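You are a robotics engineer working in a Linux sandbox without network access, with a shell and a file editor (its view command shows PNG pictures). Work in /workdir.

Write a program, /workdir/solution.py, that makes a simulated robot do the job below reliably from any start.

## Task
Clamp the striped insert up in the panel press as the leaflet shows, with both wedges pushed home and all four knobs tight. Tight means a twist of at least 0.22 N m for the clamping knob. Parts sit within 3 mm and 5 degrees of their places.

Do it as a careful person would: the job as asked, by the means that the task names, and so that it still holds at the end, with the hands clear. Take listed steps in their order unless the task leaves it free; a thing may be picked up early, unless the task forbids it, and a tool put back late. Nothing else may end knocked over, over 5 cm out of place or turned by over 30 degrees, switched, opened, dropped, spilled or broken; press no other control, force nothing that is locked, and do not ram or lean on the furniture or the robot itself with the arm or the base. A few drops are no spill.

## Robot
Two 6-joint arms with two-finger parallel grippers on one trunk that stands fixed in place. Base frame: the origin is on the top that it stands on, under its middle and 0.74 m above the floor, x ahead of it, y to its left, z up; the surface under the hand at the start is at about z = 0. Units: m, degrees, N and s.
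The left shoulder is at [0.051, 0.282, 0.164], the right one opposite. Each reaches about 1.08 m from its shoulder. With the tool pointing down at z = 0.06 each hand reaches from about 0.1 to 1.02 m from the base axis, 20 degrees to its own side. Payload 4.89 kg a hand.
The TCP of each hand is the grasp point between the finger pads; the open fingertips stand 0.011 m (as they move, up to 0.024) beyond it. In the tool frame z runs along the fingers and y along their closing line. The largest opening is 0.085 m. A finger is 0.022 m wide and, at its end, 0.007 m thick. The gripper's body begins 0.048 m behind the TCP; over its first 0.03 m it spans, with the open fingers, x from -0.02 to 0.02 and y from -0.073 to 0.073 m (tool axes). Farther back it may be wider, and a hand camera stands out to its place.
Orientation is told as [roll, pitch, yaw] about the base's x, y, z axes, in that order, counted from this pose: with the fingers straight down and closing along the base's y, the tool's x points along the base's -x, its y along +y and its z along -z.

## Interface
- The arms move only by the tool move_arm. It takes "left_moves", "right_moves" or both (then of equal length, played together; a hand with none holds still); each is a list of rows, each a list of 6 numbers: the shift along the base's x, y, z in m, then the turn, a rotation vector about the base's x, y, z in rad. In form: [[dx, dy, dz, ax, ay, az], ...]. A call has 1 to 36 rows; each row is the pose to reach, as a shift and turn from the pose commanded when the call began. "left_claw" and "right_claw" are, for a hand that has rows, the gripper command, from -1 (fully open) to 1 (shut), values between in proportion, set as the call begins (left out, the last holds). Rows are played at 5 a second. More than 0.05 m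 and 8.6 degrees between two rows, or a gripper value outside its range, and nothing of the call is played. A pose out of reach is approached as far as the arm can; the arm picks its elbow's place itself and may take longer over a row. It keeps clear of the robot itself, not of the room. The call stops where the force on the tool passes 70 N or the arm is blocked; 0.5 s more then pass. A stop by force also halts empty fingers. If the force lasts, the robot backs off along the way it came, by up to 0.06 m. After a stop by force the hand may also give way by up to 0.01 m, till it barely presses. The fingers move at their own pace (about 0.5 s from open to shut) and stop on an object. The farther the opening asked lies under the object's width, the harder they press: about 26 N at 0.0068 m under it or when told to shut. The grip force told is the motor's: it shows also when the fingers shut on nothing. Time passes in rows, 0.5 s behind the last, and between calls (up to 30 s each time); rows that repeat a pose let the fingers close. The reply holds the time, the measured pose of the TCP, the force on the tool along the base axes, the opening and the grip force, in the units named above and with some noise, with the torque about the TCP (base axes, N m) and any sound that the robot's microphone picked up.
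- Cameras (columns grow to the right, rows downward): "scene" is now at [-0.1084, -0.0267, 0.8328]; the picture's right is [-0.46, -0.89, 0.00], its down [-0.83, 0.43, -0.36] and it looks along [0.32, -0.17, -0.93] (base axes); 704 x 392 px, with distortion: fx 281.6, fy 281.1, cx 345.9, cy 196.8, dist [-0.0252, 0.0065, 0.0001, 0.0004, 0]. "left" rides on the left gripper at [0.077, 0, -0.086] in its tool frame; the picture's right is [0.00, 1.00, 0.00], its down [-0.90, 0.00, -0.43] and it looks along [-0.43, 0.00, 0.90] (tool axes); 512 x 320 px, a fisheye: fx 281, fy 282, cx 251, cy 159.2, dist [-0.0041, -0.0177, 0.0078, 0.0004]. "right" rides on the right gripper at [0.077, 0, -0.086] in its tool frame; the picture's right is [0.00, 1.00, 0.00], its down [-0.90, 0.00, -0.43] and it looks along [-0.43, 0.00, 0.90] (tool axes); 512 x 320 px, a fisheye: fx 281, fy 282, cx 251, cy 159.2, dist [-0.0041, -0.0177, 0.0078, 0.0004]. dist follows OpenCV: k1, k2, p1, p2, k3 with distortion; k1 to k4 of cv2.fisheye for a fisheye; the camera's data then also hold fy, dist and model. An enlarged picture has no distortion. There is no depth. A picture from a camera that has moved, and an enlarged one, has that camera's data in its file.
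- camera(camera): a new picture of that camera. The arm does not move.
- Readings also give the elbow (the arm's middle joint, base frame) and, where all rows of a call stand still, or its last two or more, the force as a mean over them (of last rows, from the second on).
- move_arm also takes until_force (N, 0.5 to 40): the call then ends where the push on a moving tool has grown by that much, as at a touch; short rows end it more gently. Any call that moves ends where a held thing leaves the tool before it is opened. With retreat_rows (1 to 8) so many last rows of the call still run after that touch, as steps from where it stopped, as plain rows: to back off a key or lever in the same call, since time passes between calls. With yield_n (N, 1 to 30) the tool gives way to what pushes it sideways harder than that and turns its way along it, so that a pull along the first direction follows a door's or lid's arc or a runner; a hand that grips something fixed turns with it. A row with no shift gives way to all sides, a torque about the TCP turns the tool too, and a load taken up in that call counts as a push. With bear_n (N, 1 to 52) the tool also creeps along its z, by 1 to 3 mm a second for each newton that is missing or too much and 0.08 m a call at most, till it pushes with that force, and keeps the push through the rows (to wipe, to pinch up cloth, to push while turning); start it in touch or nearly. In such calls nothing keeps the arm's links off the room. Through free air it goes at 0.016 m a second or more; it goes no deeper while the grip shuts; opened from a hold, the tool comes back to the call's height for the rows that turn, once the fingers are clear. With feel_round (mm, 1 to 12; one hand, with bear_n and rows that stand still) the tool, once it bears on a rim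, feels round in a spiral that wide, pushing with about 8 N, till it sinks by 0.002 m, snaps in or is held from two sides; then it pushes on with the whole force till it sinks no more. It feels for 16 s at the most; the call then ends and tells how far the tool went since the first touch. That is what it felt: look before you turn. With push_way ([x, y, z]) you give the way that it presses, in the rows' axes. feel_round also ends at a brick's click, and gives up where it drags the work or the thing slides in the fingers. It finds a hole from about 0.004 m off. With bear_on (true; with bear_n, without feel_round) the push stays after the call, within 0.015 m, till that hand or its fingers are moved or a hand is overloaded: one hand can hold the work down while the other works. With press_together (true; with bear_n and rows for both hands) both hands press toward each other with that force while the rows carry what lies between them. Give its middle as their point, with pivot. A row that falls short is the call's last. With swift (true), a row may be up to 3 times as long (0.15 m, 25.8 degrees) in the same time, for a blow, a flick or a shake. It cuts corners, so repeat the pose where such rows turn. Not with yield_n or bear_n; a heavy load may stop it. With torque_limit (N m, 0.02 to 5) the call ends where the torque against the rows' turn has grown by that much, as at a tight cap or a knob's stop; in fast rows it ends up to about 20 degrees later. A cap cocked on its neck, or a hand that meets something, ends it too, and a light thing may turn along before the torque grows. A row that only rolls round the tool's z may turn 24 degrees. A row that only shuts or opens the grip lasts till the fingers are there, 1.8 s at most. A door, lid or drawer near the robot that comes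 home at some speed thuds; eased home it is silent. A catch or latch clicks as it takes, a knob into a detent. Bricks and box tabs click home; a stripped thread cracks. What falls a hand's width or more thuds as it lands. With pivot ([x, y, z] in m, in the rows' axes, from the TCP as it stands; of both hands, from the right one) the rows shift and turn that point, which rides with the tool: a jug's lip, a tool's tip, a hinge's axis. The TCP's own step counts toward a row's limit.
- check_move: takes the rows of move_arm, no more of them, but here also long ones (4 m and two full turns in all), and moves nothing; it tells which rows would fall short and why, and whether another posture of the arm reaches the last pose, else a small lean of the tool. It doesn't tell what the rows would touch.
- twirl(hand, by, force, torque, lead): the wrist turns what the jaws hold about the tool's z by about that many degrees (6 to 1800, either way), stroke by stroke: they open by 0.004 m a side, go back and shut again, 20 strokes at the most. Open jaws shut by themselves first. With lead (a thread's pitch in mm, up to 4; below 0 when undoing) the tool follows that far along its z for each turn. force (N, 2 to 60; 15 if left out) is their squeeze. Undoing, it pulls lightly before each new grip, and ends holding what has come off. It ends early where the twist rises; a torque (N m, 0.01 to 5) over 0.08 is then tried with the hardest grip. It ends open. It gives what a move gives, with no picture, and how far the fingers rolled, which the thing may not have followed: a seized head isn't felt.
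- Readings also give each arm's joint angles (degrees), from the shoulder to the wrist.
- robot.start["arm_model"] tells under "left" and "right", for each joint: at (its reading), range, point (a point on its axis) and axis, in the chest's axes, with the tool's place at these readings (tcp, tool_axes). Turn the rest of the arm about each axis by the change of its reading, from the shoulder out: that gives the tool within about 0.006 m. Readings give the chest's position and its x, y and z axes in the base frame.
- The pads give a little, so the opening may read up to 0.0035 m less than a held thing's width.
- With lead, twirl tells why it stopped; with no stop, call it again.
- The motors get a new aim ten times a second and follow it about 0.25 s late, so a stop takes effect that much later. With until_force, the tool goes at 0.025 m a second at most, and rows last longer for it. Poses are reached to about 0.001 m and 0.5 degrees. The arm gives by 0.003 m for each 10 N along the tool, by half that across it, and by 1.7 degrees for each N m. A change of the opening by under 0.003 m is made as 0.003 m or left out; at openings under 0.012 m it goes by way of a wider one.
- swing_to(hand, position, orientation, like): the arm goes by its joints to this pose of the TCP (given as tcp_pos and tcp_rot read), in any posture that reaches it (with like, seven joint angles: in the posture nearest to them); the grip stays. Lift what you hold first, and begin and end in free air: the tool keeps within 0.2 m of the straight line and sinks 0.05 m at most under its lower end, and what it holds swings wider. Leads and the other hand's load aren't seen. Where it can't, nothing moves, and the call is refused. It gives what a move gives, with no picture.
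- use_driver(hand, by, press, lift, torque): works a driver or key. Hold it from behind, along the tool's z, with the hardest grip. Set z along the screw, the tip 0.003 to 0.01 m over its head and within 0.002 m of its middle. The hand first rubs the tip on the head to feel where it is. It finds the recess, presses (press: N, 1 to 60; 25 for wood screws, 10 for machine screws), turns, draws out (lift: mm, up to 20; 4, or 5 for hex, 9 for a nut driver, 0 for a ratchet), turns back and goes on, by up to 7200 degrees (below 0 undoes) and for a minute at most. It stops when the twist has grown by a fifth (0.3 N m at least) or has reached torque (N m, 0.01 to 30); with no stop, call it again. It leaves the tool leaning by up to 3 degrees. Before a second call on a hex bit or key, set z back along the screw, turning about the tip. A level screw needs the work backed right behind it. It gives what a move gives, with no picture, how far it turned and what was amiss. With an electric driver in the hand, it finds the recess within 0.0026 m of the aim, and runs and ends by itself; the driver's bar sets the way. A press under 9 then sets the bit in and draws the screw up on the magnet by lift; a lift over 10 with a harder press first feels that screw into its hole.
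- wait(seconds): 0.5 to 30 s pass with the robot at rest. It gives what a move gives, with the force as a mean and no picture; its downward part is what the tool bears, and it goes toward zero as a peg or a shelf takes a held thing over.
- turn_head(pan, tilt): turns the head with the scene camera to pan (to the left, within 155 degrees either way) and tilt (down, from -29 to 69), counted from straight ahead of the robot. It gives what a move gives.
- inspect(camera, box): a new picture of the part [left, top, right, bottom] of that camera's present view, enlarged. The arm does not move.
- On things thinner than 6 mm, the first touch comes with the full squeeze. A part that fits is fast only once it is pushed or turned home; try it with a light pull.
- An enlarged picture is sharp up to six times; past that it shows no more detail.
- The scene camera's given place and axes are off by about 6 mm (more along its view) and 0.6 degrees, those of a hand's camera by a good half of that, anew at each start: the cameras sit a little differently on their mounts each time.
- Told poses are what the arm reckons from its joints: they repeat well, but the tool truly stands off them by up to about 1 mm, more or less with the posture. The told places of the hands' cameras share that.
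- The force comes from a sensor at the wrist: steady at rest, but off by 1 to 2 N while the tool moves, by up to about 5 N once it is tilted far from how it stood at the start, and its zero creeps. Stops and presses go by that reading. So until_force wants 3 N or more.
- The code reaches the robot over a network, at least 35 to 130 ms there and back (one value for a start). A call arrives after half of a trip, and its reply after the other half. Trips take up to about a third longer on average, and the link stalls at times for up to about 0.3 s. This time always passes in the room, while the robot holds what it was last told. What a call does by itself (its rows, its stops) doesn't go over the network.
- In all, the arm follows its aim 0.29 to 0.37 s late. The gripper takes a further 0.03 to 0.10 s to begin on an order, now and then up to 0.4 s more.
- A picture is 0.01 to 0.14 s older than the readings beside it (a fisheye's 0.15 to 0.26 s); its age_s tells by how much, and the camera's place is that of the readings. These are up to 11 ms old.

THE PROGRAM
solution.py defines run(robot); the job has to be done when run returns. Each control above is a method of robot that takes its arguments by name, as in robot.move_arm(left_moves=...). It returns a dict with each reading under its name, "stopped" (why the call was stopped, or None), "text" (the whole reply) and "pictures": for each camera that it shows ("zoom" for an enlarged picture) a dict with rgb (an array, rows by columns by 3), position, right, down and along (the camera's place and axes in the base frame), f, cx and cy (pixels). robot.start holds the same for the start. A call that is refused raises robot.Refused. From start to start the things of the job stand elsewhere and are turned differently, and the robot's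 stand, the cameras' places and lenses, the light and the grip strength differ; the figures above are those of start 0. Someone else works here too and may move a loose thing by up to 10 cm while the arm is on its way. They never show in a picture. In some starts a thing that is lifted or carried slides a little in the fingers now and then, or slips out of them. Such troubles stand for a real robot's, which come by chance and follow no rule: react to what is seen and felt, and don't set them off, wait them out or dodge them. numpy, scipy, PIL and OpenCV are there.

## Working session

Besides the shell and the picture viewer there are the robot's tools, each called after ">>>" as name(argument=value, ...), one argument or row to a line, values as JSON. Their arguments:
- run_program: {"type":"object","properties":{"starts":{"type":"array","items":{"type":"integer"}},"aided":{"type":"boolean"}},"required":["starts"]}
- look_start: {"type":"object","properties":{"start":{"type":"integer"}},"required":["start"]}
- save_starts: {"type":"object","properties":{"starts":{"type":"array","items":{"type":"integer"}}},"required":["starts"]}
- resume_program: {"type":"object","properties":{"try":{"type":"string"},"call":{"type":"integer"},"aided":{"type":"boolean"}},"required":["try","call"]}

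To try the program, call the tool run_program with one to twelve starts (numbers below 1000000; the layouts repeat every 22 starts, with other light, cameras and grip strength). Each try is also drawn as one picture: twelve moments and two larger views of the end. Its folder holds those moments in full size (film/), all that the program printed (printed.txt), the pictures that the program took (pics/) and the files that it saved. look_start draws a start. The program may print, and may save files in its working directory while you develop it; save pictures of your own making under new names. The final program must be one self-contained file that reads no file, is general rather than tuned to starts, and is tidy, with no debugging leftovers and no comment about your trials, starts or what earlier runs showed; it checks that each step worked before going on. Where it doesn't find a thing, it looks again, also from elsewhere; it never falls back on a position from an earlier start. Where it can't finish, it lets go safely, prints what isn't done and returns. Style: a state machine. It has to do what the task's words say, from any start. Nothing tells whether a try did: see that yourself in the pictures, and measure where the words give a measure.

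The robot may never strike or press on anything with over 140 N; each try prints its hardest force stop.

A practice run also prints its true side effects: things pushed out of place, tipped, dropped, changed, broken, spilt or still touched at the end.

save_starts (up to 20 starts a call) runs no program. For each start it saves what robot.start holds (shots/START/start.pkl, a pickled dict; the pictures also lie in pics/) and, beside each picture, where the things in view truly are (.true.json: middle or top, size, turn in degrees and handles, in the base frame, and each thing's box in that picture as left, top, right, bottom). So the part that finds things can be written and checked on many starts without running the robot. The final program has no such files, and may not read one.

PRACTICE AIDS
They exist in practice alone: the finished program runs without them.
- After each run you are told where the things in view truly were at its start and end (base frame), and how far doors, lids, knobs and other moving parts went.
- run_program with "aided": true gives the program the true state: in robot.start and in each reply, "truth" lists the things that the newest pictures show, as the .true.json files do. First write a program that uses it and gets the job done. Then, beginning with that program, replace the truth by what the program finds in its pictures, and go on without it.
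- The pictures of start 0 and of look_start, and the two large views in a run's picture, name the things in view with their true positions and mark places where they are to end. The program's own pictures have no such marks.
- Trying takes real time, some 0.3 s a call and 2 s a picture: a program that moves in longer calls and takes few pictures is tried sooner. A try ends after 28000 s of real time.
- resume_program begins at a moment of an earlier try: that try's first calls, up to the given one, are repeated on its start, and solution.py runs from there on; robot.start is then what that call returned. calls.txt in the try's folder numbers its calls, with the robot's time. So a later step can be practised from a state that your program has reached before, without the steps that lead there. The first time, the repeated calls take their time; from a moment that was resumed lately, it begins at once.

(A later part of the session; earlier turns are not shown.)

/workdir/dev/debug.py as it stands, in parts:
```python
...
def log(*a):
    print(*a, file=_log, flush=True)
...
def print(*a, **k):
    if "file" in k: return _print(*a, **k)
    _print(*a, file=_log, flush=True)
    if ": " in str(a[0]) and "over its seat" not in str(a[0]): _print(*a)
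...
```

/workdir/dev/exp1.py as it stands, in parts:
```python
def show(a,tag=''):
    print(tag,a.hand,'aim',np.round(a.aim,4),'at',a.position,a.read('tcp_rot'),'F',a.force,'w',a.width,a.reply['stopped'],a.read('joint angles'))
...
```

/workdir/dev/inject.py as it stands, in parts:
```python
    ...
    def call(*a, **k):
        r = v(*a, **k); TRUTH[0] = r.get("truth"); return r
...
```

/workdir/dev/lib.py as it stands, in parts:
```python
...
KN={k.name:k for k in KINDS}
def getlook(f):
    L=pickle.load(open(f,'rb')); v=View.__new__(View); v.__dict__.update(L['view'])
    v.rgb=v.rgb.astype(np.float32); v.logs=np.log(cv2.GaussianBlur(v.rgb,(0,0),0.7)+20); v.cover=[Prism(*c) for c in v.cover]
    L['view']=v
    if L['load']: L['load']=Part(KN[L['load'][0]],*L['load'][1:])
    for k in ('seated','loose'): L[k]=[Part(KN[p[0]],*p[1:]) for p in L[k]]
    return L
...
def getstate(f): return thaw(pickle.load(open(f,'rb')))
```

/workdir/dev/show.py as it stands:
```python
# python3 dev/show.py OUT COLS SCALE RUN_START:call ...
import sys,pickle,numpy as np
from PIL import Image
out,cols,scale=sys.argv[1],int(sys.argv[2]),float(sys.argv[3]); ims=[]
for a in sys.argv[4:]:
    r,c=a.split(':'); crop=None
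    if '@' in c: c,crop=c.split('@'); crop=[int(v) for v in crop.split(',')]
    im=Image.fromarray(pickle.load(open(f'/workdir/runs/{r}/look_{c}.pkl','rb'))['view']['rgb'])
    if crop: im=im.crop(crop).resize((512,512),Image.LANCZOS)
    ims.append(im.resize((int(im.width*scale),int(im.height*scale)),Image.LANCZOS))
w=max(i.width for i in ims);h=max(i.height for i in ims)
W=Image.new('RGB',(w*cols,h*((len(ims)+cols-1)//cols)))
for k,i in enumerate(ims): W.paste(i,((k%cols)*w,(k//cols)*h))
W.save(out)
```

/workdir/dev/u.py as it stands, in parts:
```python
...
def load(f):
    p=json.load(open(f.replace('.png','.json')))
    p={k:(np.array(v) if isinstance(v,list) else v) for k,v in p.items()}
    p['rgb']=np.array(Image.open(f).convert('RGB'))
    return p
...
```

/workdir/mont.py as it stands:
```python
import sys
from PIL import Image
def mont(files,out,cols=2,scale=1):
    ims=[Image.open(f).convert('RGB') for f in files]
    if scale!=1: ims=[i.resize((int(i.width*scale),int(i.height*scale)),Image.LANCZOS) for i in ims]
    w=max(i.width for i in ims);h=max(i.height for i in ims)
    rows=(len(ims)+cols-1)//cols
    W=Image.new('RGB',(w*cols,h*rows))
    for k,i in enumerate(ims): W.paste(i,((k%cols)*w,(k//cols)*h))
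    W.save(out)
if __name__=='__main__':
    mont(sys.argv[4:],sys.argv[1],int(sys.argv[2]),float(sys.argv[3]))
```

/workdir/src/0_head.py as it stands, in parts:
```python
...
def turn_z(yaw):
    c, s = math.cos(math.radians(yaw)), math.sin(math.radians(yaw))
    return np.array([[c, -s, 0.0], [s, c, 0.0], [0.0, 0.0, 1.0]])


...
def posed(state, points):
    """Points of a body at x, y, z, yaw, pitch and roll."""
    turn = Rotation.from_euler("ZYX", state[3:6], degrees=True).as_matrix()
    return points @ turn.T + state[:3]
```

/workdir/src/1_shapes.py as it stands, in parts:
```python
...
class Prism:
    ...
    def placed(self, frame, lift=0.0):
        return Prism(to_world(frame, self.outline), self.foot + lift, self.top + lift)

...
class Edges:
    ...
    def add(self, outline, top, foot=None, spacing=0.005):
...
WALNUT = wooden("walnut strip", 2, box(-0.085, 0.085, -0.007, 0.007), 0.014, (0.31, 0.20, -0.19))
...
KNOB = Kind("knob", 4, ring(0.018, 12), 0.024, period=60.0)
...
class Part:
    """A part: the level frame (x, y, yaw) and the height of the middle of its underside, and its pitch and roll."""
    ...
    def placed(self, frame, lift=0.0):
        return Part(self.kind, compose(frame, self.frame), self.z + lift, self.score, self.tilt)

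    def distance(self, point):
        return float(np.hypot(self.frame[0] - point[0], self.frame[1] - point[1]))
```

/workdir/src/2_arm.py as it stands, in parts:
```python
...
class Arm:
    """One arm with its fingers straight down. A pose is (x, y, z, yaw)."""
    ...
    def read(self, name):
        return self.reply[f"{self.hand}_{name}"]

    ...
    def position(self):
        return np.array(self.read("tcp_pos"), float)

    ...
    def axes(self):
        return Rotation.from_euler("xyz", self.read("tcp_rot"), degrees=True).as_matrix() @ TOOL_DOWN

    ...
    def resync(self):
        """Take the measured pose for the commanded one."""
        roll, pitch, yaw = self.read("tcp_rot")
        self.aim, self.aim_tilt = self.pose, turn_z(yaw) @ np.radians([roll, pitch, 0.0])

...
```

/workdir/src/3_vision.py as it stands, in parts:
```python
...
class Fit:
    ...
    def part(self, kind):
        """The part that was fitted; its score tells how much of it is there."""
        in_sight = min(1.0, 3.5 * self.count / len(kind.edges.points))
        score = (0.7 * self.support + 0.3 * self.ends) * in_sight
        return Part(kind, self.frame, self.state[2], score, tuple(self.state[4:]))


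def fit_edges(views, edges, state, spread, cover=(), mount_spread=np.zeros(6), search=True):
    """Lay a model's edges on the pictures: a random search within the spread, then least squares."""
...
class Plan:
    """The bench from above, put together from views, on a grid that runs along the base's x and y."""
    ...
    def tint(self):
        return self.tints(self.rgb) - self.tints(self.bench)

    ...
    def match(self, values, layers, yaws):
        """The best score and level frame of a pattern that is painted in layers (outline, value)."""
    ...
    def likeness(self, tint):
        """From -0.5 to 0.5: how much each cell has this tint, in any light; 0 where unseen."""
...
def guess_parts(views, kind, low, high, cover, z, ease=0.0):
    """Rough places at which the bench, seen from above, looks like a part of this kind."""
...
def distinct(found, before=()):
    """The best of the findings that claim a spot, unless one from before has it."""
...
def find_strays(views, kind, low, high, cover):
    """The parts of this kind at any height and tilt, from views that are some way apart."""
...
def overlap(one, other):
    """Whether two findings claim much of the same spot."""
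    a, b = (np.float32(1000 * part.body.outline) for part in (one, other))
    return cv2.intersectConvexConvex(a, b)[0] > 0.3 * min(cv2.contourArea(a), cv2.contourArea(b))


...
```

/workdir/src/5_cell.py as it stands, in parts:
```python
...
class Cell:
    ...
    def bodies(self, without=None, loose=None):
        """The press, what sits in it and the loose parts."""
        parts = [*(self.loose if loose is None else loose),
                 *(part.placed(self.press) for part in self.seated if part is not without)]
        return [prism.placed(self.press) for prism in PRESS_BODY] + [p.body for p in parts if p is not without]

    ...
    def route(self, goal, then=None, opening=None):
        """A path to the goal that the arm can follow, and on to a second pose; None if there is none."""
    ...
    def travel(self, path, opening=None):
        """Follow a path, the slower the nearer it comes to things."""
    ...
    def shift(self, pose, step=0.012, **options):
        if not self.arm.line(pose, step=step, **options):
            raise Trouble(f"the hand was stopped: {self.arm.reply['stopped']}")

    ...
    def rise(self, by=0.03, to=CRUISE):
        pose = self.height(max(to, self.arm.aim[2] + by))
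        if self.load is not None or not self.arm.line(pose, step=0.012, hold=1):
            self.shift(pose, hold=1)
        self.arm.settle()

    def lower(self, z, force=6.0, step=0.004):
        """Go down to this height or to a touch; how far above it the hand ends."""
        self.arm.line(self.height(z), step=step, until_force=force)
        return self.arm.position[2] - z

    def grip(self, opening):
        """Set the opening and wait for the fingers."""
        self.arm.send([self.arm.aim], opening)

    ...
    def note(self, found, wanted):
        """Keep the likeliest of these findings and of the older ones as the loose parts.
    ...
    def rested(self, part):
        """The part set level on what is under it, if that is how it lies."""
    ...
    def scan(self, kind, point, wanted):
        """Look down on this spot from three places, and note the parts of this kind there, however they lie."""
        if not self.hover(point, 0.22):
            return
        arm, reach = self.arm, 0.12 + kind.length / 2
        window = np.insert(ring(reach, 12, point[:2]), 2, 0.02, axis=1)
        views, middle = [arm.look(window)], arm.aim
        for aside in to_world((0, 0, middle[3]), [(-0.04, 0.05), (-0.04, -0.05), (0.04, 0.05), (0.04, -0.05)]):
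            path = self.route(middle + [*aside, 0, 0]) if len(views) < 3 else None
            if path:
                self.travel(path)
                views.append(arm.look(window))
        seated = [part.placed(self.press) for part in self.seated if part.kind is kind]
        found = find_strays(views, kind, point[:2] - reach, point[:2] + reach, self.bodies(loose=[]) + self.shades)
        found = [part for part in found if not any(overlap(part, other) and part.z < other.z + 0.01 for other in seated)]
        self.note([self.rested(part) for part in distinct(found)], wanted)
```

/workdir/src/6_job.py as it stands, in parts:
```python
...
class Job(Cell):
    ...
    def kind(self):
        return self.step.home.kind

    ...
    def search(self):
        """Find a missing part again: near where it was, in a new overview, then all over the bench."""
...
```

View /tmp/a.png

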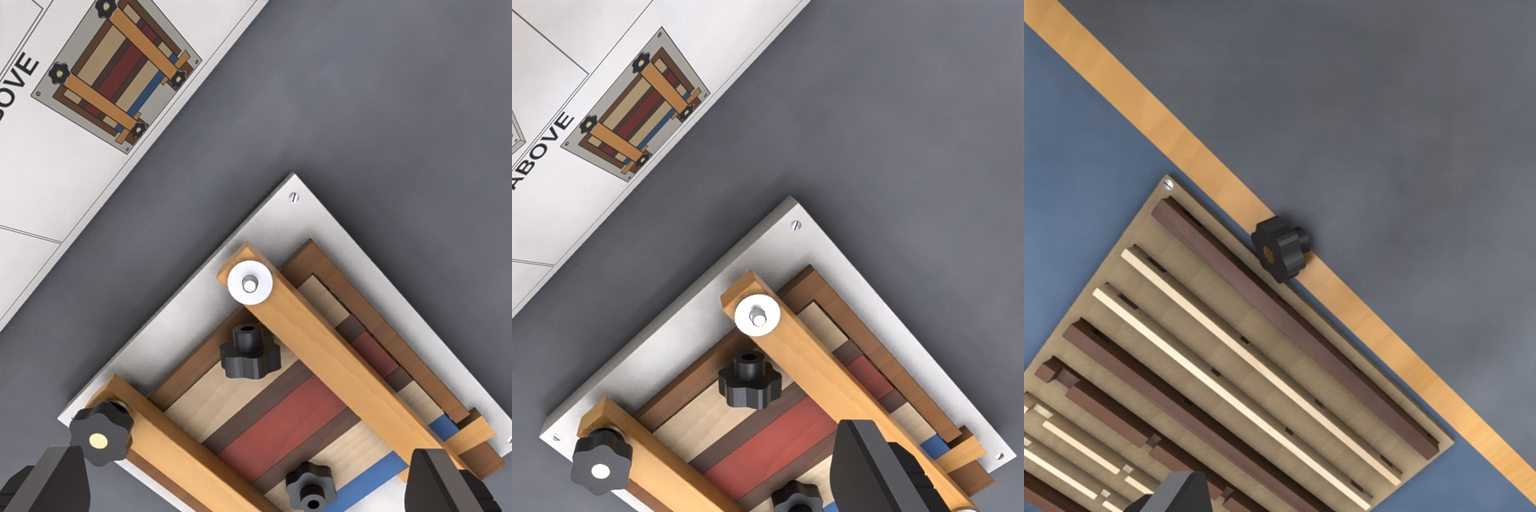

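```bash
cd /workdir && cat resume.py dev/thaw.py build.sh; ls runs/018_start13/state_85*; python3 - <<'E'
import json,glob
f=sorted(glob.glob('/workdir/shots/13/pics/*.true.json'))[0]
d=json.load(open(f)); print(type(d)); print(json.dumps(d)[:900])
E
```

```text
# python3 resume.py runs/X/state_N_name.pkl [extra.py]: builds a solution.py that goes on from that state
import sys,os,base64,zlib,re
f=sys.argv[1]; n,name=re.search(r'state_(\d+)_(\w+)\.pkl',f).groups()
blob=base64.b64encode(zlib.compress(open(f,'rb').read())).decode()
open('/tmp/res.py','w').write(open('/workdir/dev/thaw.py').read()+f"""
import base64, zlib
CALLS[0] = {n}
def _run(robot):
    job = thaw(pickle.loads(zlib.decompress(base64.b64decode('{blob}'))), robot); JOB[0] = job
    if 'experiment' in globals(): return experiment(job)
    job.run(getattr(job, '{name}'))
""")
os.system('/workdir/build.sh /workdir/dev/debug.py /tmp/res.py '+' '.join(sys.argv[2:]))
print('resume at call',n)

def thaw(o, robot=None, memo=None):
    memo = {} if memo is None else memo
    if not isinstance(o, tuple): return o
    t = lambda v: thaw(v, robot, memo)
    if o[0] == "@ref": return memo[o[1]]
    if o[0] == "@kind": return {k.name: k for k in KINDS}[o[1]]
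    if o[0] == "@robot": return robot
    if o[0] == "@obj":
        x = object.__new__(globals()[o[1]]); memo[o[2]] = x
        for k, v in o[3].items(): setattr(x, k, t(v))
        return x
    if o[0] == "@seq": return {"list": list, "tuple": tuple}[o[1]](t(v) for v in o[2])
    if o[0] == "@dict": return {t(k): t(v) for k, v in o[1]}
    if o[0] == "@arr": return np.frombuffer(o[2], np.float32 if np.prod(o[1]) > 1000 else float).astype(float).reshape(o[1])
#!/bin/bash
# ./build.sh [extra files]: concatenates src/*.py and extras into solution.py
cd /workdir; cat src/*.py "$@" > solution.py; python3 -c "import ast;ast.parse(open('/workdir/solution.py').read())"
runs/018_start13/state_850_recover.pkl
runs/018_start13/state_852_search.pkl
<class 'dict'>
{"time_s": 0.0, "things": [{"name": "maple stave", "centre": [0.201, -0.389, 0.007], "size": [0.17, 0.034, 0.014], "yaw": -87.0, "tilt": 0, "foot_top_z": [0.0, 0.014]}, {"name": "walnut strip", "centre": [0.133, -0.258, 0.007], "size": [0.17, 0.014, 0.014], "yaw": 105.0, "tilt": 0, "foot_top_z": [0.0, 0.014]}, {"name": "padauk stave", "centre": [0.285, -0.383, 0.007], "size": [0.17, 0.034, 0.014], "yaw": -102.0, "tilt": 0, "foot_top_z": [0.0, 0.014]}, {"name": "walnut strip", "centre": [0.348, -0.344, 0.007], "size": [0.17, 0.014, 0.014], "yaw": -88.0, "tilt": 0, "foot_top_z": [0.0, 0.014], "box": [-43, 0, -21, 26]}, {"name": "maple stave", "centre": [0.415, -0.407, 0.007], "size": [0.17, 0.034, 0.014], "yaw": -92.0, "tilt": 0, "foot_top_z": [0.0, 0.014], "box": [-54, 40, -31, 71]}, {"name": "pressure bar", "centre": [0.525, -0.447, 0.006], "size": [0.17, 0.02, 0.012], "yaw": 85.0, "tilt
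```

```bash
cd /workdir && cat > dev/exp_knob.py <<'E'

def knobs(job, tag):
    r = job.robot.camera(camera=job.arm.hand)
    print(f"{tag}: ", [(t["centre"], t["yaw"], t["tilt"], t["foot_top_z"]) for t in r["truth"] if "knob" in t["name"]], job.arm.position, job.arm.read("tcp_rot"), job.arm.width, job.arm.force, job.arm.read("joint angles"))

def pitch(job, angle, below):
    arm = job.arm
    n = math.ceil(abs(angle) / 7)
    axis = turn_z(arm.aim[3])[:, 1]
    rows = [[0, 0, 0, *map(float, axis * math.radians(angle) * (k + 1) / n)] for k in range(n)]
    arm.reply = job.robot.move_arm(**{f"{arm.hand}_moves": rows}, pivot=[float(v) for v in arm.axes[:, 2] * below], until_force=10.0)
    print("pitched: ", angle, arm.reply["stopped"], arm.position, arm.read("tcp_rot"), arm.force)

def vertical(job, dz, **o):
    arm = job.arm
    n = math.ceil(abs(dz) / 0.003)
    arm.reply = job.robot.move_arm(**{f"{arm.hand}_moves": [[0, 0, dz * (k + 1) / n, 0, 0, 0] for k in range(n)]}, **o)
    print("vertical: ", dz, (arm.reply["stopped"] or "")[:40], arm.position, arm.force)

def claw(job, w):
    arm = job.arm
    arm.reply = job.robot.move_arm(**{f"{arm.hand}_moves": [[0.0] * 6], f"{arm.hand}_claw": 1 - 2 * w / 0.085})
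    print("claw: ", w, arm.width, arm.read("grasp_force"), arm.force)

def experiment(job):
    arm = job.arm
    job.rise(0.02)
    job.travel(job.route(np.array([0.272, -0.104, 0.12, 90.0]), opening=0.046), 0.046)
    knobs(job, "over")
    job.lower(0.054 + 0.0245)
    job.grip(0.010); print("boss: ", arm.width, arm.read("grasp_force"))
    job.grip(0.046)
    job.lower(0.043 + 0.023)
    job.grip(0.0); print("head: ", arm.width, arm.read("grasp_force"))
    job.load = Part(KNOB, np.zeros(3), 0.038 - arm.position[2])
    job.rise(0.05)
    job.travel(job.route(np.array([0.30, -0.40, 0.07, -10.0])))
    job.lower(0.02); print("down: ", arm.position)
    job.grip(0.044)
    vertical(job, 0.004)
    for turn in range(2):
        knobs(job, "before")
        pitch(job, -30, 0.020)
        claw(job, 0.0)
        vertical(job, 0.02)
        pitch(job, 90, 0.020)
        knobs(job, "tilted")
        job.robot.inspect(camera="scene", box=[400, 150, 650, 290])
        vertical(job, -0.03, until_force=4.0)
        claw(job, 0.044)
        knobs(job, "released")
        vertical(job, 0.04)
        pitch(job, -60, 0.020)
        knobs(job, "after")
        r = job.robot.camera(camera=arm.hand)
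        t = min((t for t in r["truth"] if "knob" in t["name"]), key=lambda t: t["centre"][2])
        arm.resync()
        if turn == 0:
            job.shift(np.array([t["centre"][0] - 0.006, t["centre"][1] + 0.001, 0.07, -10.0]))
            job.lower(0.012 + 0.023)
E
python3 resume.py runs/018_start13/state_852_search.pkl dev/exp_knob.py
```

```text
resume at call 852
```

>>> resume_program(
  try="018_start13",
  call=852,
  aided=true,
)

```text
start 13: the program crashed; ended at 1451 s after 30 calls; force stops 2, the hardest at 315 N; side effects: none; picture: runs/019_start13/film.png
truly, at the start (base frame, m): maple stave middle [0.201, -0.389, 0.007], turned -87.0 degrees; walnut strip middle [0.133, -0.258, 0.007], turned 105.0 degrees; padauk stave middle [0.285, -0.383, 0.007], turned -102.0 degrees; walnut strip middle [0.348, -0.344, 0.007], turned -88.0 degrees; maple stave middle [0.415, -0.407, 0.007], turned -92.0 degrees; pressure bar middle [0.525, -0.447, 0.006], turned 85.0 degrees; wedge middle [0.503, 0.281, 0.006], turned -143.0 degrees; caul middle [0.322, 0.041, 0.01], turned -98.0 degrees; wedge middle [0.362, 0.248, 0.006], turned 94.0 degrees; caul middle [0.31, 0.102, 0.01], turned -91.0 degrees; thick washer middle [0.219, 0.157, 0.013], turned -94.0 degrees; thick washer middle [0.27, 0.158, 0.013], turned -90.0 degrees; thick washer middle [0.32, 0.161, 0.013], turned -90.0 degrees; thick washer middle [0.39, 0.158, 0.013], turned -90.0 degrees; clamping knob middle [0.114, 0.024, 0.012], turned -36.0 degrees; clamping knob middle [0.392, 0.351, 0.012], turned -40.0 degrees
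truly, at the end (base frame, m): maple stave middle [0.269, -0.12, 0.031], turned -90.0 degrees; walnut strip middle [0.293, -0.12, 0.031], turned 90.0 degrees; padauk stave middle [0.317, -0.12, 0.031], turned -90.0 degrees; walnut strip middle [0.341, -0.12, 0.031], turned -90.0 degrees; maple stave middle [0.365, -0.12, 0.031], turned -90.0 degrees; pressure bar middle [0.242, -0.12, 0.03], turned 90.0 degrees; wedge middle [0.224, -0.186, 0.03], turned -94.0 degrees; caul middle [0.303, -0.18, 0.048], turned 90.0 degrees; wedge middle [0.224, -0.053, 0.03], turned 94.0 degrees; caul middle [0.304, -0.06, 0.048], turned -90.0 degrees; thick washer middle [0.199, -0.18, 0.06], turned -93.0 degrees; thick washer middle [0.408, -0.059, 0.06], turned -91.0 degrees; thick washer middle [0.2, -0.06, 0.06], turned -15.0 degrees; thick washer middle [0.408, -0.18, 0.06], turned -103.0 degrees; clamping knob middle [0.2, -0.06, 0.074], turned 148.0 degrees; clamping knob middle [0.38, -0.151, 0.055], turned -130.0 degrees
:  -0.03 stopped in row 1 (right hand): the force [ 0.3204 -0.4029  0.0462] [0.7 0.8 4.6]
claw:  0.044 0.0436 0.1 [0.5 0.5 4.4]
released:  [([0.2, -0.06, 0.074], 148.0, 0, [0.062, 0.086]), ([0.38, -0.151, 0.055], -130.0, 90, [0.03, 0.081])] [ 0.3204 -0.4028  0.046 ] [-2.1, 85.3, -12.0] 0.0436 [0.5 0.5 4.4] [-18.4, 38.3, 0.0, 109.5, 62.6, 98.5, -0.5]
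vertical:  0.04  [ 0.3202 -0.4027  0.086 ] [-0.1  1.1  3.8]
pitched:  -60 None [ 0.3093 -0.4006  0.1024] [-0.3, 25.4, -10.3] [-0.2  1.2  1.2]
after:  [([0.2, -0.06, 0.074], 148.0, 0, [0.062, 0.086]), ([0.38, -0.151, 0.055], -130.0, 90, [0.03, 0.081])] [ 0.3093 -0.4006  0.1024] [-0.3, 25.4, -10.3] 0.0436 [-0.2  1.2  1.2] [-22.1, -12.7, 0.0, 136.0, 98.5, 95.3, -10.7]
Traceback (most recent call last):
  File "solution.py", line 1994, in run
    try: _run(Counted(robot))
         ~~~~^^^^^^^^^^^^^^^^
  File "solution.py", line 2021, in _run
    if 'experiment' in globals(): return experiment(job)
                                         ~~~~~~~~~~^^^^^
  File "solution.py", line 2081, in experiment
    job.shift(np.array([t["centre"][0] - 0.006, t["centre"][1] + 0.001, 0.07, -10.0]))
    ~~~~~~~~~^^^^^^^^^^^^^^^^^^^^^^^^^^^^^^^^^^^^^^^^^^^^^^^^^^^^^^^^^^^^^^^^^^^^^^^^^
  File "solution.py", line 1203, in shift
    if not self.arm.line(pose, step=step, **options):
           ~~~~~~~~~~~~~^^^^^^^^^^^^^^^^^^^^^^^^^^^^
  File "solution.py", line 432, in line
    return self.follow([self.unwound(pose)], **options)
           ~~~~~~~~~~~^^^^^^^^^^^^^^^^^^^^^^^^^^^^^^^^^
  File "solution.py", line 426, in follow
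    if not self.send(path[:count], **options):
           ~~~~~~~~~^^^^^^^^^^^^^^^^^^^^^^^^^
  File "solution.py", line 1950, in send
    ok = _send(self, path, opening, **o)
  File "solution.py", line 412, in send
    self.reply = self.robot.move_arm(**{f"{self.hand}_moves": self.rows(path)}, **options)
                 ~~~~~~~~~~~~~~~~~~~^^^^^^^^^^^^^^^^^^^^^^^^^^^^^^^^^^^^^^^^^^^^^^^^^^^^^^
  File "solution.py", line 1940, in call
    r = v(*a, **k)
Refused: row 1 steps farther than a row can; nothing moved
```

```bash
cd /workdir && grep -v "^   #" runs/019_start13/log.txt | sed 's/(\[0.2, -0.06, 0.074\], 148.0, 0, \[0.062, 0.086\]), //; s/(\[0.38, -0.151, 0.055\], -130.0, 90, \[0.03, 0.081\])//' | cut -c1-230 | head -24; ls runs/019_start13/pics | tail
```

```text
over:  [] [ 0.2716 -0.1042  0.1197] [0.0, 0.0, 89.8] 0.046 [-0.7  0.   0.4] [35.6, -9.1, 0.0, 133.6, 124.5, 90.0, -54.3]
boss:  0.0168 44.0
head:  0.036 43.4
down:  [ 0.2998 -0.4002  0.0367]
vertical:  0.004  [ 0.2995 -0.4001  0.0401] [0.1 1.  0.1]
before:  [, ([0.301, -0.4, 0.012], -10.0, 180, [0.0, 0.024])] [ 0.2995 -0.4001  0.0401] [-0.1, 0.1, -10.4] 0.0445 [0.1 1.  0.1] [-29.0, -27.0, 0.0, 158.6, 131.6, 90.1, -18.6]
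pitched:  -30 None [ 0.2996 -0.4001  0.0401] [-0.1, 0.1, -10.4] [-0.2  0.8 -0.1]
claw:  0.0 0.0168 43.4 [-0.8  0.6  0.6]
vertical:  0.02  [ 0.2994 -0.4     0.0602] [-0.8  0.3  0.2]
pitched:  90 stopped in row 13 (right hand): the force on the tool changed by as much as was asked; the commanded pose now lies on the row's line, as far along as the tool got [ 0.3203 -0.403   0.0453] [0.3, 84.8, -9.5] [-8.7  0.5
tilted:  [] [ 0.3203 -0.403   0.0453] [0.3, 84.8, -9.5] 0.0168 [-8.7  0.5  9.5] [-18.4, 38.0, 0.0, 109.8, 63.1, 98.5, -0.8]
vertical:  -0.03 stopped in row 1 (right hand): the force [ 0.3204 -0.4029  0.0462] [0.7 0.8 4.6]
claw:  0.044 0.0436 0.1 [0.5 0.5 4.4]
released:  [] [ 0.3204 -0.4028  0.046 ] [-2.1, 85.3, -12.0] 0.0436 [0.5 0.5 4.4] [-18.4, 38.3, 0.0, 109.5, 62.6, 98.5, -0.5]
vertical:  0.04  [ 0.3202 -0.4027  0.086 ] [-0.1  1.1  3.8]
pitched:  -60 None [ 0.3093 -0.4006  0.1024] [-0.3, 25.4, -10.3] [-0.2  1.2  1.2]
after:  [] [ 0.3093 -0.4006  0.1024] [-0.3, 25.4, -10.3] 0.0436 [-0.2  1.2  1.2] [-22.1, -12.7, 0.0, 136.0, 98.5, 95.3, -10.7]
Traceback (most recent call last):
  File "solution.py", line 1994, in run
    try: _run(Counted(robot))
         ~~~~^^^^^^^^^^^^^^^^
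  File "solution.py", line 2021, in _run
    if 'experiment' in globals(): return experiment(job)
                                         ~~~~~~~~~~^^^^^
929_right.json
929_right.png
930_zoom.json
930_zoom.png
933_right.json
933_right.png
936_right.json
936_right.png
937_right.json
937_right.png
```

```bash
cd /workdir && python3 mont.py /tmp/a.png 4 0.75 runs/019_start13/pics/{929_right,930_zoom,933_right,937_right}.png
```

```text
(no output)
```

View /tmp/a.png

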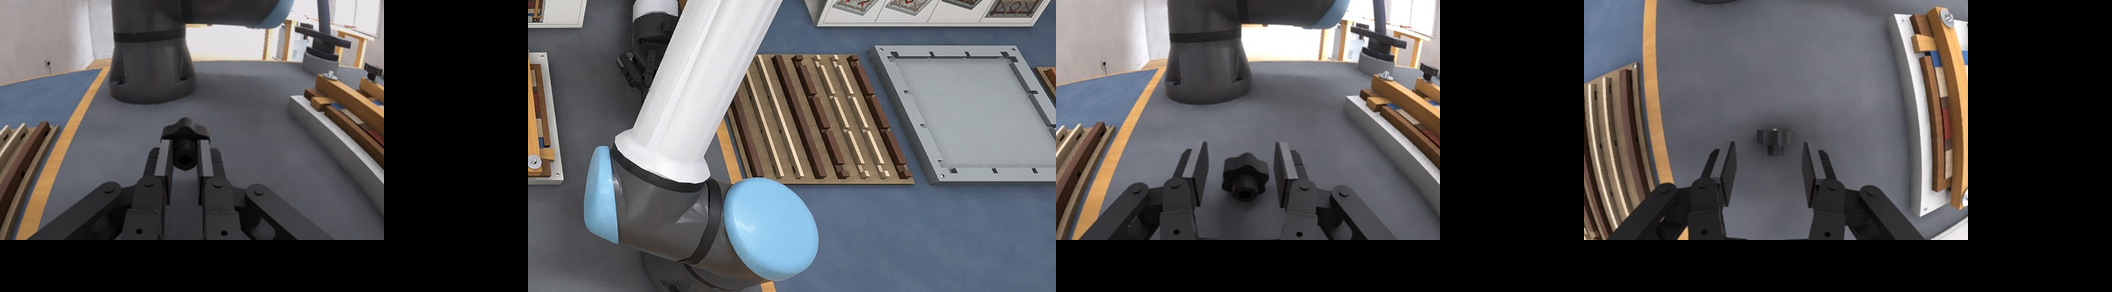

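```bash
cd /workdir
cat dev/ev.py | head -20; grep -v "fit \|inspect\|check " runs/018_start4/log.txt | awk '/dropped at/{p=1} p' | cut -c1-330 | head -50
```

```text
# python3 dev/ev.py RUN START [before] [after] [pattern]: the log around each trouble
import sys,re
run,st=sys.argv[1:3]; b=int(sys.argv[3]) if len(sys.argv)>3 else 6; a=int(sys.argv[4]) if len(sys.argv)>4 else 0
pat=sys.argv[5] if len(sys.argv)>5 else ''
L=open(f'/workdir/runs/{run}_start{st}/log.txt').read().splitlines()
seen=set()
def short(l):
    l=re.sub(r'; the commanded pose.*','',l); l=re.sub(r'\s+',' ',l); l=l.replace("the force on the tool changed by as much as was asked","F").replace("{'until_force': ","{uf ").replace("'camera': ","").replace("'box': ","")
    return l[:170]
for i,l in enumerate(L):
    if re.match(r'[a-z_]+: ',l) and re.search(pat,l) and (l not in seen or pat):
        seen.add(l); print('-----',st); print('\n'.join(short(x) for x in L[max(0,i-b):i+1+a]))
   dropped at [  0.2367  -0.1112   0.0946 -93.0195]
carry: injected slip
== recover walnut strip call 93 t 195 cpu 40
   # 95 r 3 [  0.2363  -0.1111   0.115  -93.    ]   err [-0.2 -0.1  0.4] [0.0, 0.1] F [0.  0.4 0.1] w 0.0 
== search walnut strip call 95 t 197 cpu 40
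   # 97 r 7 [  0.2363  -0.1111   0.22   -90.    ] 0.085  err [-0.2 -0.5  0.5] [0.0, 0.2] F [0.2 0.  0.1] w 0.0851 
   # 100 r 4 [  0.2863  -0.0711   0.22   -90.    ]   err [0.  0.1 0. ] [0.0, 0.2] F [-0.5  0.1  0.2] w 0.0851 
   # 103 r 5 [  0.1863  -0.0711   0.22   -90.    ]   err [0.1 0.1 0.4] [0.1, 0.2] F [0.3 0.4 0. ] w 0.0851 
   scan walnut strip [ 0.2363 -0.1111] found [(array([ 0.141 , -0.2996,  0.    , 86.4382,  0.    ,  0.    ]), np.float64(1.0))]
   truth [([0.142, -0.298, 0.007], -93.0, 0, [0.0, 0.014]), ([0.211, -0.12, 0.039], -90.0, 6, [0.024, 0.055])]
== approach walnut strip call 104 t 203 cpu 48
   # 105 r 36 [  0.2911  -0.7903   0.38   -75.86  ]   err [-0.2 -0.4  1. ] [0.6, 0.3] F [0.  0.3 0.3] w 0.0851 
   # 106 r 18 [  -0.317    -0.6998    0.38   -160.    ]   err [-0.3  0.7  0.1] [0.2, 0.5] F [0.2 0.1 0.4] w 0.0851 
   # 107 l 34 [ 0.4312  0.2555  0.38   -4.6844]   err [ 0.1 -1.   0. ] [0.2, -0.3] F [-0.6  0.1  0.4] w 0.0851 
   # 108 l 2 [  0.3924   0.1922   0.38   -15.    ]   err [-0.4 -0.2  0. ] [-0.2, -0.4] F [-0.2  0.   0.3] w 0.0851 
   # 110 l 25 [  0.1854  -0.2877   0.1102 -75.    ] 0.085  err [-0.3 -0.3  0.4] [0.0, -0.2] F [-0.1  0.   0.5] w 0.0851 
== close_in walnut strip call 111 t 238 cpu 50
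   # 113 l 6 [  0.1873  -0.2867   0.0552 -75.    ] 0.085  err [-0.2 -0.6  0.4] [0.0, -0.2] F [-0.1 -0.2  0.6] w 0.0851 
== draw_clear walnut strip call 113 t 242 cpu 51
   # 114 l 11 [  0.1873  -0.2867   0.0232 -75.    ]  {'until_force': 6.0} err [-0.3 -0.6  2.1] [-0.3, -0.2] F [0.1 1.5 4.7] w 0.0856 
   # 115 l 8 [  0.1883  -0.2708   0.0232 -75.    ]  {'bear_n': 8.0} err [ 0.2 -2.3  2. ] [-0.7, -0.4] F [-0.2 -3.5  8.6] w 0.0856 
   # 116 l 9 [  0.1885  -0.2731   0.115  -74.3   ]   err [ 0.   2.2 -3.7] [0.7, 0.1] F [ 0.4 -0.1 -0.6] w 0.0851 
== approach walnut strip call 116 t 250 cpu 51
   # 118 l 6 [  0.1445  -0.2717   0.1135 -93.5037] 0.028  err [ 0.1  0.3 -0.2] [0.1, 0.2] F [ 0.4 -0.2  0.4] w 0.0284 
== close_in walnut strip call 119 t 252 cpu 52
   # 121 l 7 [  0.1454  -0.2721   0.0585 -93.139 ] 0.028  err [-0.4 -0.4  0.2] [0.1, 0.2] F [-0.1 -0.1  0.5] w 0.0284 
== pick walnut strip call 121 t 254 cpu 52
   # 122 l 8 [  0.1454  -0.2721   0.0285 -93.139 ]  {'until_force': 6.0} err [-0.7 -0.5  0. ] [0.1, 0.2] F [0.1 0.2 0.4] w 0.0284 
   # 123 l 1 [  0.1454  -0.2721   0.0285 -93.139 ] 0.0  err [-0.8 -0.5  0. ] [0.1, 0.2] F [-0.1  0.7  1.3] w 0.0141 
   # 124 l 4 [  0.1454  -0.2721   0.0485 -93.139 ]   err [-0.7  0.1  0.1] [0.1, 0.2] F [-0.2  0.  -0.9] w 0.0141 
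== carry walnut strip call 125 t 259 cpu 52
   # 127 l 28 [  0.2236  -0.0597   0.0785 -90.0021]   err [-0.2  0.3  1.6] [0.1, 0.0] F [0.5 0.5 3.7] w 0.0141 
== seat walnut strip call 127 t 266 cpu 52
seat: the walnut strip has tipped in the fingers
== recover walnut strip call 128 t 266 cpu 53
   # 130 l 3 [  0.2233  -0.0595   0.1    -90.    ]   err [ 0.3 -0.2 -1.1] [0.0, 0.4] F [-0.2  0.  -0.5] w 0.0141 
== put_aside walnut strip call 130 t 269 cpu 53
   # 132 l 36 [ 0.3579  0.1594  0.1986 -4.2189]   err [-0.1 -0.  -0.7] [0.2, -0.3] F [-0.1  0.2  0.2] w 0.0141 
   # 133 l 14 [ 0.3643  0.1699  0.0746 -0.1   ]   err [-0.3 -0.  -0. ] [0.1, -0.3] F [-0.5  0.1  0.4] w 0.0141 
   # 134 l 19 [ 0.3643  0.1699  0.0196 -0.1   ]  {'until_force': 6.0} err [ 0.5 -0.4  8.1] [0.1, -0.9] F [-0.5 -0.1  3.4] w 0.0141 stopped in row 19 (left hand): the force on the tool changed by as much as was asked; the commanded pose now lies on the row's line, as far along as t
   # 135 l 1 [ 0.3648  0.1695  0.0277 -0.1   ] 0.0261  err [-0.7 -0.1  0.1] [-0.4, 0.8] F [-0.2  0.2  0.2] w 0.026 
   # 136 l 9 [ 0.3648  0.1695  0.115  -0.1   ]   err [-1.1  0.3  0.5] [-0.4, 0.8] F [-0.3  0.5 -0.4] w 0.026 
== approach walnut strip call 136 t 290 cpu 54
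   # 138 l 3 [ 0.3636  0.1694  0.1135 -0.1137] 0.028  err [ 0.4  0.3 -0.6] [0.1, -0.2] F [0.  0.  0.1] w 0.0288 
== close_in walnut strip call 139 t 292 cpu 55
   # 141 l 7 [ 0.3651  0.1693  0.0585 -0.083 ] 0.028  err [ 0.8  0.3 -0.7] [0.1, -0.2] F [-0.3  0.2  0.5] w 0.0288 
== pick walnut strip call 141 t 294 cpu 55
   # 142 l 8 [ 0.3659  0.1696  0.0285 -0.1   ]  {'until_force': 6.0} err [-0.4 -0.1  0. ] [0.1, -0.2] F [ 0.3 -0.1  0.2] w 0.0288 
   # 143 l 1 [ 0.3659  0.1696  0.0285 -0.1   ] 0.0  err [-0.4 -0.1  0.1] [0.1, -0.2] F [ 0.3 -0.3  0.5] w 0.0141 
   # 144 l 4 [ 0.3659  0.1696  0.0485 -0.1   ]   err [-0.1 -0.2  0.2] [0.1, -0.2] F [-0.4  0.   0. ] w 0.0141 
```

```bash
cd /workdir && python3 dev/show.py /tmp/a.png 3 1 018_start4:98 018_start4:101 018_start4:104
```

```text
(no output)
```

View /tmp/a.png

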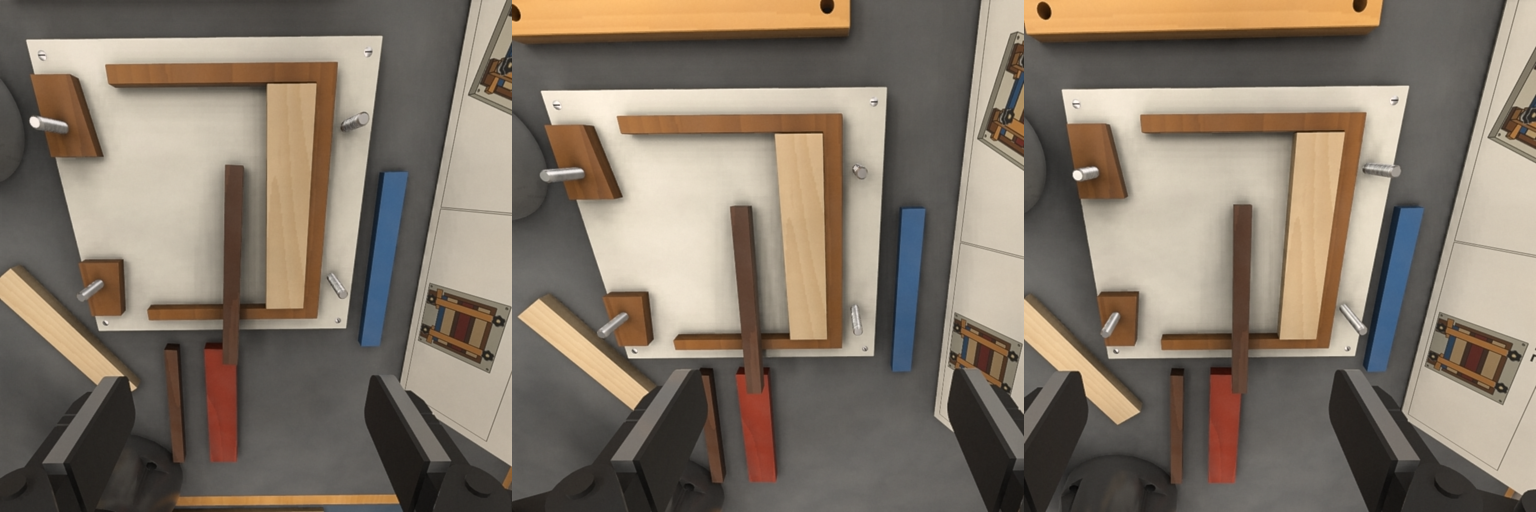

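```bash
cd /workdir && cat > dev/t_scan.py <<'E'
# python3 dev/t_scan.py RUN_glob [kind] : replays the scans offline; prints misses and false findings
import sys,re,ast
sys.path.insert(0,'/workdir/dev')
from lib import *
from multiprocessing import Pool
def cases(pat):
    out=[]
    for d in sorted(glob.glob(f'/workdir/runs/{pat}')):
        L=open(d+'/log.txt').read().splitlines(); looks=[]; st=None; seen=set()
        for i,l in enumerate(L):
            m=re.match(r'== (\w+) .*call (\d+)',l)
            if m: st=f'{d}/state_{m[2]}_{m[1]}.pkl'; looks=[]
            m=re.match(r"   # (\d+) inspect \{'camera': '(left|right)",l)
            if m: looks.append(m[1])
            m=re.match(r'   scan (.*?) \[ *(\S+) +(\S+?) *\] found',l)
            if m:
                tr=ast.literal_eval(L[i+1].split('truth ',1)[1]); pt=np.array([float(m[2]),float(m[3])])
                key=(m[1],tuple(np.round(pt,1)),str(sorted(tr)))
                if looks and key not in seen: out.append((d,st,m[1],pt,looks[-3:],tr))
                seen.add(key); looks=[]
    return out
def one(c):
    d,st,name,pt,looks,tr=c; kind=KN[name]; job=getstate(st)
    Ls=[getlook(f'{d}/look_{n}.pkl') for n in looks]; views=[l['view'] for l in Ls]; job.press=Ls[0]['press']
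    t=time.process_time()
    found=job.strays_in(views,kind,pt)
    t=time.process_time()-t
    seated=[p.placed(job.press) for p in job.seated if p.kind is kind]
    tr=[x for x in tr if not any(p.distance(x[0])<.006 and abs(p.z+kind.height/2-x[0][2])<.012 for p in seated)]
    cen=[posed(p.state,np.array([0,0,kind.height/2])) for p in found]
    msg=[]
    for x in tr:
        e=[np.linalg.norm(c-x[0]) for c in cen]
        if np.hypot(*(pt-x[0][:2]))<.12+.0 and (not e or min(e)>.004): msg.append(f'MISS {x} {np.round(min(e,default=9),4)}')
        elif e and min(e)<=.004 and x[2]>3:
            p=found[int(np.argmin(e))]; msg.append(f'ok tilt {x[2]} -> {np.round(p.tilt,0)} s{p.score:.2f} e{min(e)*1e3:.1f}')
    for p,c in zip(found,cen):
        if min((np.linalg.norm(c-x[0]) for x in tr),default=9)>.004 and p.distance(pt)<.24: msg.append(f'EXTRA {np.round(p.state,3)} {p.score:.2f}')
    return f"{d.split('/')[-1]}:{looks[0]} {name} {t:.0f}s "+' | '.join(msg) if msg else None
if __name__=='__main__':
    C=[c for c in cases(sys.argv[1]) if len(sys.argv)<3 or re.search(sys.argv[2],c[2])]
    if len(sys.argv)>3: C=[c for c in C if c[4][0] in sys.argv[3:]]
    print(len(C),'scans')
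    with Pool(8) as P:
        for r in P.imap(one,C):
            if r: print(r[:260])
E
python3 - <<'E'
import re
p='/workdir/src/5_cell.py'; s=open(p).read()
old=s[s.index("        seated = [part.placed(self.press) for part in self.seated if part.kind is kind]"):]
new='''        self.note(self.strays_in(views, kind, point), wanted)

    def strays_in(self, views, kind, point):
        reach = 0.12 + kind.length / 2
        seated = [part.placed(self.press) for part in self.seated if part.kind is kind]
        found = find_strays(views, kind, point[:2] - reach, point[:2] + reach, self.bodies(loose=[]) + self.shades)
        found = [part for part in found if not any(overlap(part, other) and part.z < other.z + 0.01 for other in seated)]
        return [self.rested(part) for part in distinct(found)]


'''
s=s.replace(old,new); open(p,'w').write(s)
E
nproc; time OMP_NUM_THREADS=1 python3 dev/t_scan.py '018_start*' 'stave|strip|bar|caul|wedge|washer'
```

```text
2
101 scans
018_start1:72 maple stave 8s MISS ([0.299, -0.217, 0.029], -105.0, 15, [0.0, 0.059]) 0.0066 | EXTRA [  0.299  -0.21    0.027  76.673 -16.686   3.057] 0.79
018_start1:390 caul 11s ok tilt 180 -> [0. 0.] s0.99 e0.6
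018_start1:538 washer 5s ok tilt 8 -> [0. 0.] s0.99 e0.7
018_start1:556 washer 5s ok tilt 35 -> [35.  0.] s0.94 e0.6 | EXTRA [  0.496  -0.006   0.046   0.     13.957 -62.394] 0.76
018_start1:570 washer 7s ok tilt 35 -> [33.  1.] s0.78 e0.2
018_start1:629 washer 8s EXTRA [  0.32   -0.168   0.032   0.      1.574 -50.899] 0.74
018_start1:660 washer 6s MISS ([0.509, 0.182, 0.011], -121.0, 90, [-0.005, 0.028]) 9
018_start1:824 washer 9s MISS ([0.509, 0.182, 0.011], -121.0, 90, [-0.005, 0.028]) 9
018_start11:68 maple stave 8s ok tilt 166 -> [-14.   2.] s0.98 e0.8
018_start11:210 padauk stave 9s EXTRA [  0.316  -0.265   0.021  90.156 -15.488   0.352] 0.73
018_start11:274 walnut strip 7s EXTRA [ 0.277 -0.12   0.024 87.98   0.     0.   ] 1.00
018_start13:304 wedge 12s ok tilt 161 -> [-15.  -7.] s0.87 e3.6
018_start13:318 wedge 12s ok tilt 161 -> [-17.   8.] s0.92 e0.8
018_start13:386 wedge 7s ok tilt 28 -> [28.  0.] s0.98 e1.4
018_start13:449 caul 12s EXTRA [ 0.31   0.104  0.    -1.151  0.     0.   ] 0.93 | EXTRA [ 0.32   0.056  0.    -0.912  0.     0.   ] 0.88
018_start13:568 washer 7s ok tilt 32 -> [ -1. -32.] s1.00 e0.5
018_start14:365 caul 11s ok tilt 7 -> [0. 0.] s0.91 e1.5
018_start14:408 caul 11s ok tilt 180 -> [0. 0.] s0.96 e1.3
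018_start15:271 wedge 13s ok tilt 163 -> [0. 0.] s0.86 e3.9
018_start15:347 wedge 12s ok tilt 180 -> [0. 0.] s0.97 e0.2
018_start15:536 washer 8s ok tilt 32 -> [-1. 32.] s1.00 e1.3
018_start18:311 maple stave 8s ok tilt 173 -> [ 6. -3.] s0.89 e1.6
018_start18:404 wedge 12s ok tilt 10 -> [ -2. -18.] s1.00 e1.1
018_start18:727 caul 12s MISS ([0.27, 0.033, 0.012], -93.0, 90, [0.0, 0.024]) 9
018_start18:750 caul 12s MISS ([0.27, 0.033, 0.012], -93.0, 90, [0.0, 0.024]) 9
018_start18:929 caul 10s MISS ([0.27, 0.033, 0.012], -93.0, 90, [0.0, 0.024]) 9
018_start19:366 wedge 9s MISS ([0.238, -0.245, 0.027], -78.0, 63, [0.0, 0.055]) 9
018_start19:434 wedge 11s MISS ([0.238, -0.245, 0.027], -78.0, 63, [0.0, 0.055]) 0.0153 | EXTRA [  0.23   -0.244   0.008 299.126  -3.786   0.439] 0.81
018_start19:509 wedge 12s EXTRA [  0.115   0.485  -0.001 175.987 -17.035  -6.428] 0.71
018_start2:277 pressure bar 8s ok tilt 24 -> [  4. -21.] s0.98 e0.5
018_start2:340 wedge 12s ok tilt 18 -> [-18.   6.] s0.95 e0.6
018_start2:652 washer 6s EXTRA [ 0.44  -0.146  0.     0.     0.     0.   ] 1.00
018_start4:98 walnut strip 7s MISS ([0.211, -0.12, 0.039], -90.0, 6, [0.024, 0.055]) 0.1954
real	7m40.995s
user	15m1.336s
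sys	0m8.993s
```

```bash
cd /workdir && cat > /tmp/t4.py <<'E'
import sys; sys.path.insert(0,'/workdir/dev')
from lib import *
d='/workdir/runs/018_start4'; job=getstate(d+'/state_95_search.pkl'); Ls=[getlook(f'{d}/look_{n}.pkl') for n in (98,101,104)]
views=[l['view'] for l in Ls]; kind=WALNUT; pt=np.array([.2363,-.1111]); reach=.205
cover=job.bodies(loose=[])+job.shades
for z in (0,.012,.024,.038,.058):
    for g in guess_parts(views[:1],kind,pt-reach,pt+reach,cover,z,ease=.2):
        print(z,g.frame,round(g.score,2))
f=fit_edges(views,kind.edges,[.211,-.12,.032,90,-6,0],[.003,.003,.006,2,6,7],cover); print(f)
f=fit_edges(views,kind.edges,[.211,-.12,.032,90,6,0],[.003,.003,.006,2,6,7],cover); print(f)
plan=Plan(views[:1],pt-reach,pt+reach,.001,.037,cover)
l=plan.likeness(kind.tint)
Image.fromarray(np.hstack([plan.rgb.clip(0,255).astype(np.uint8),np.repeat(((l+.5)*255).astype(np.uint8)[...,None],3,2)])).save('/tmp/a.png')
print(plan.bench[200,200], plan.tint[180,200])
E
python3 /tmp/t4.py; python3 dev/show.py /tmp/b.png 4 0.9 018_start19:366 018_start18:404 018_start1:660 018_start18:727
```

```text
0 [ 0.1433 -0.2981 87.    ] 0.52
0 [ 0.1433 -0.2821 87.    ] 0.41
0 [ 0.1453 -0.2621 87.    ] 0.3
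0 [ 0.1453 -0.2461 87.    ] 0.29
0 [ 0.1473 -0.2301 87.    ] 0.27
0 [ 0.1393 -0.3141 78.    ] 0.23
0 [ 0.2113 -0.1501 90.    ] 0.23
0.012 [ 0.2193 -0.1221 90.    ] 0.55
0.012 [ 0.2173 -0.1401 84.    ] 0.54
0.012 [ 0.1473 -0.2901 87.    ] 0.52
0.012 [ 0.1473 -0.2701 87.    ] 0.48
0.012 [ 0.2213 -0.1061 90.    ] 0.46
0.012 [ 0.1493 -0.2401 87.    ] 0.43
0.012 [ 0.2173 -0.1561 84.    ] 0.43
0.024 [ 0.2193 -0.1301 84.    ] 0.6
0.024 [ 0.2193 -0.1141 87.    ] 0.56
0.024 [ 0.1493 -0.2841 87.    ] 0.52
0.024 [ 0.1513 -0.2641 87.    ] 0.51
0.024 [ 0.2173 -0.1461 84.    ] 0.5
0.024 [ 0.2213 -0.0981 90.    ] 0.45
0.024 [ 0.1513 -0.2481 87.    ] 0.42
0.038 [ 0.2193 -0.1221 87.    ] 0.81
0.038 [ 0.1553 -0.2741 87.    ] 0.54
0.038 [ 0.1553 -0.2581 87.    ] 0.51
0.038 [ 0.2193 -0.1061 84.    ] 0.48
0.038 [ 0.2193 -0.1381 84.    ] 0.48
0.038 [ 0.1573 -0.2421 87.    ] 0.43
0.038 [ 0.2173 -0.1541 84.    ] 0.38
0.058 [ 0.2213 -0.1121 87.    ] 0.71
0.058 [ 0.1613 -0.2621 87.    ] 0.53
0.058 [ 0.2213 -0.1281 84.    ] 0.48
0.058 [ 0.1613 -0.2461 87.    ] 0.47
0.058 [ 0.1633 -0.2301 87.    ] 0.41
0.058 [ 0.2213 -0.0961 84.    ] 0.39
0.058 [ 0.2193 -0.1441 84.    ] 0.34
Fit(state=array([ 0.2122, -0.125 ,  0.024 , 89.5349,  8.432 , -0.2115]), mount=array([ 0.002 , -0.0015,  0.0062, -0.2739, -0.1555, -0.3197]), support=np.float64(0.7706666666666667), ends=np.float64(0.0), count=375)
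Fit(state=array([ 0.2122, -0.1249,  0.024 , 89.5518,  8.5682, -0.1591]), mount=array([ 0.002 , -0.0015,  0.0062, -0.2739, -0.1555, -0.3197]), support=np.float64(0.7631578947368421), ends=np.float64(0.06666666666666667), count=380)
[89.583  87.1237 83.385 ] [0.1114 0.1062 0.0276]
```

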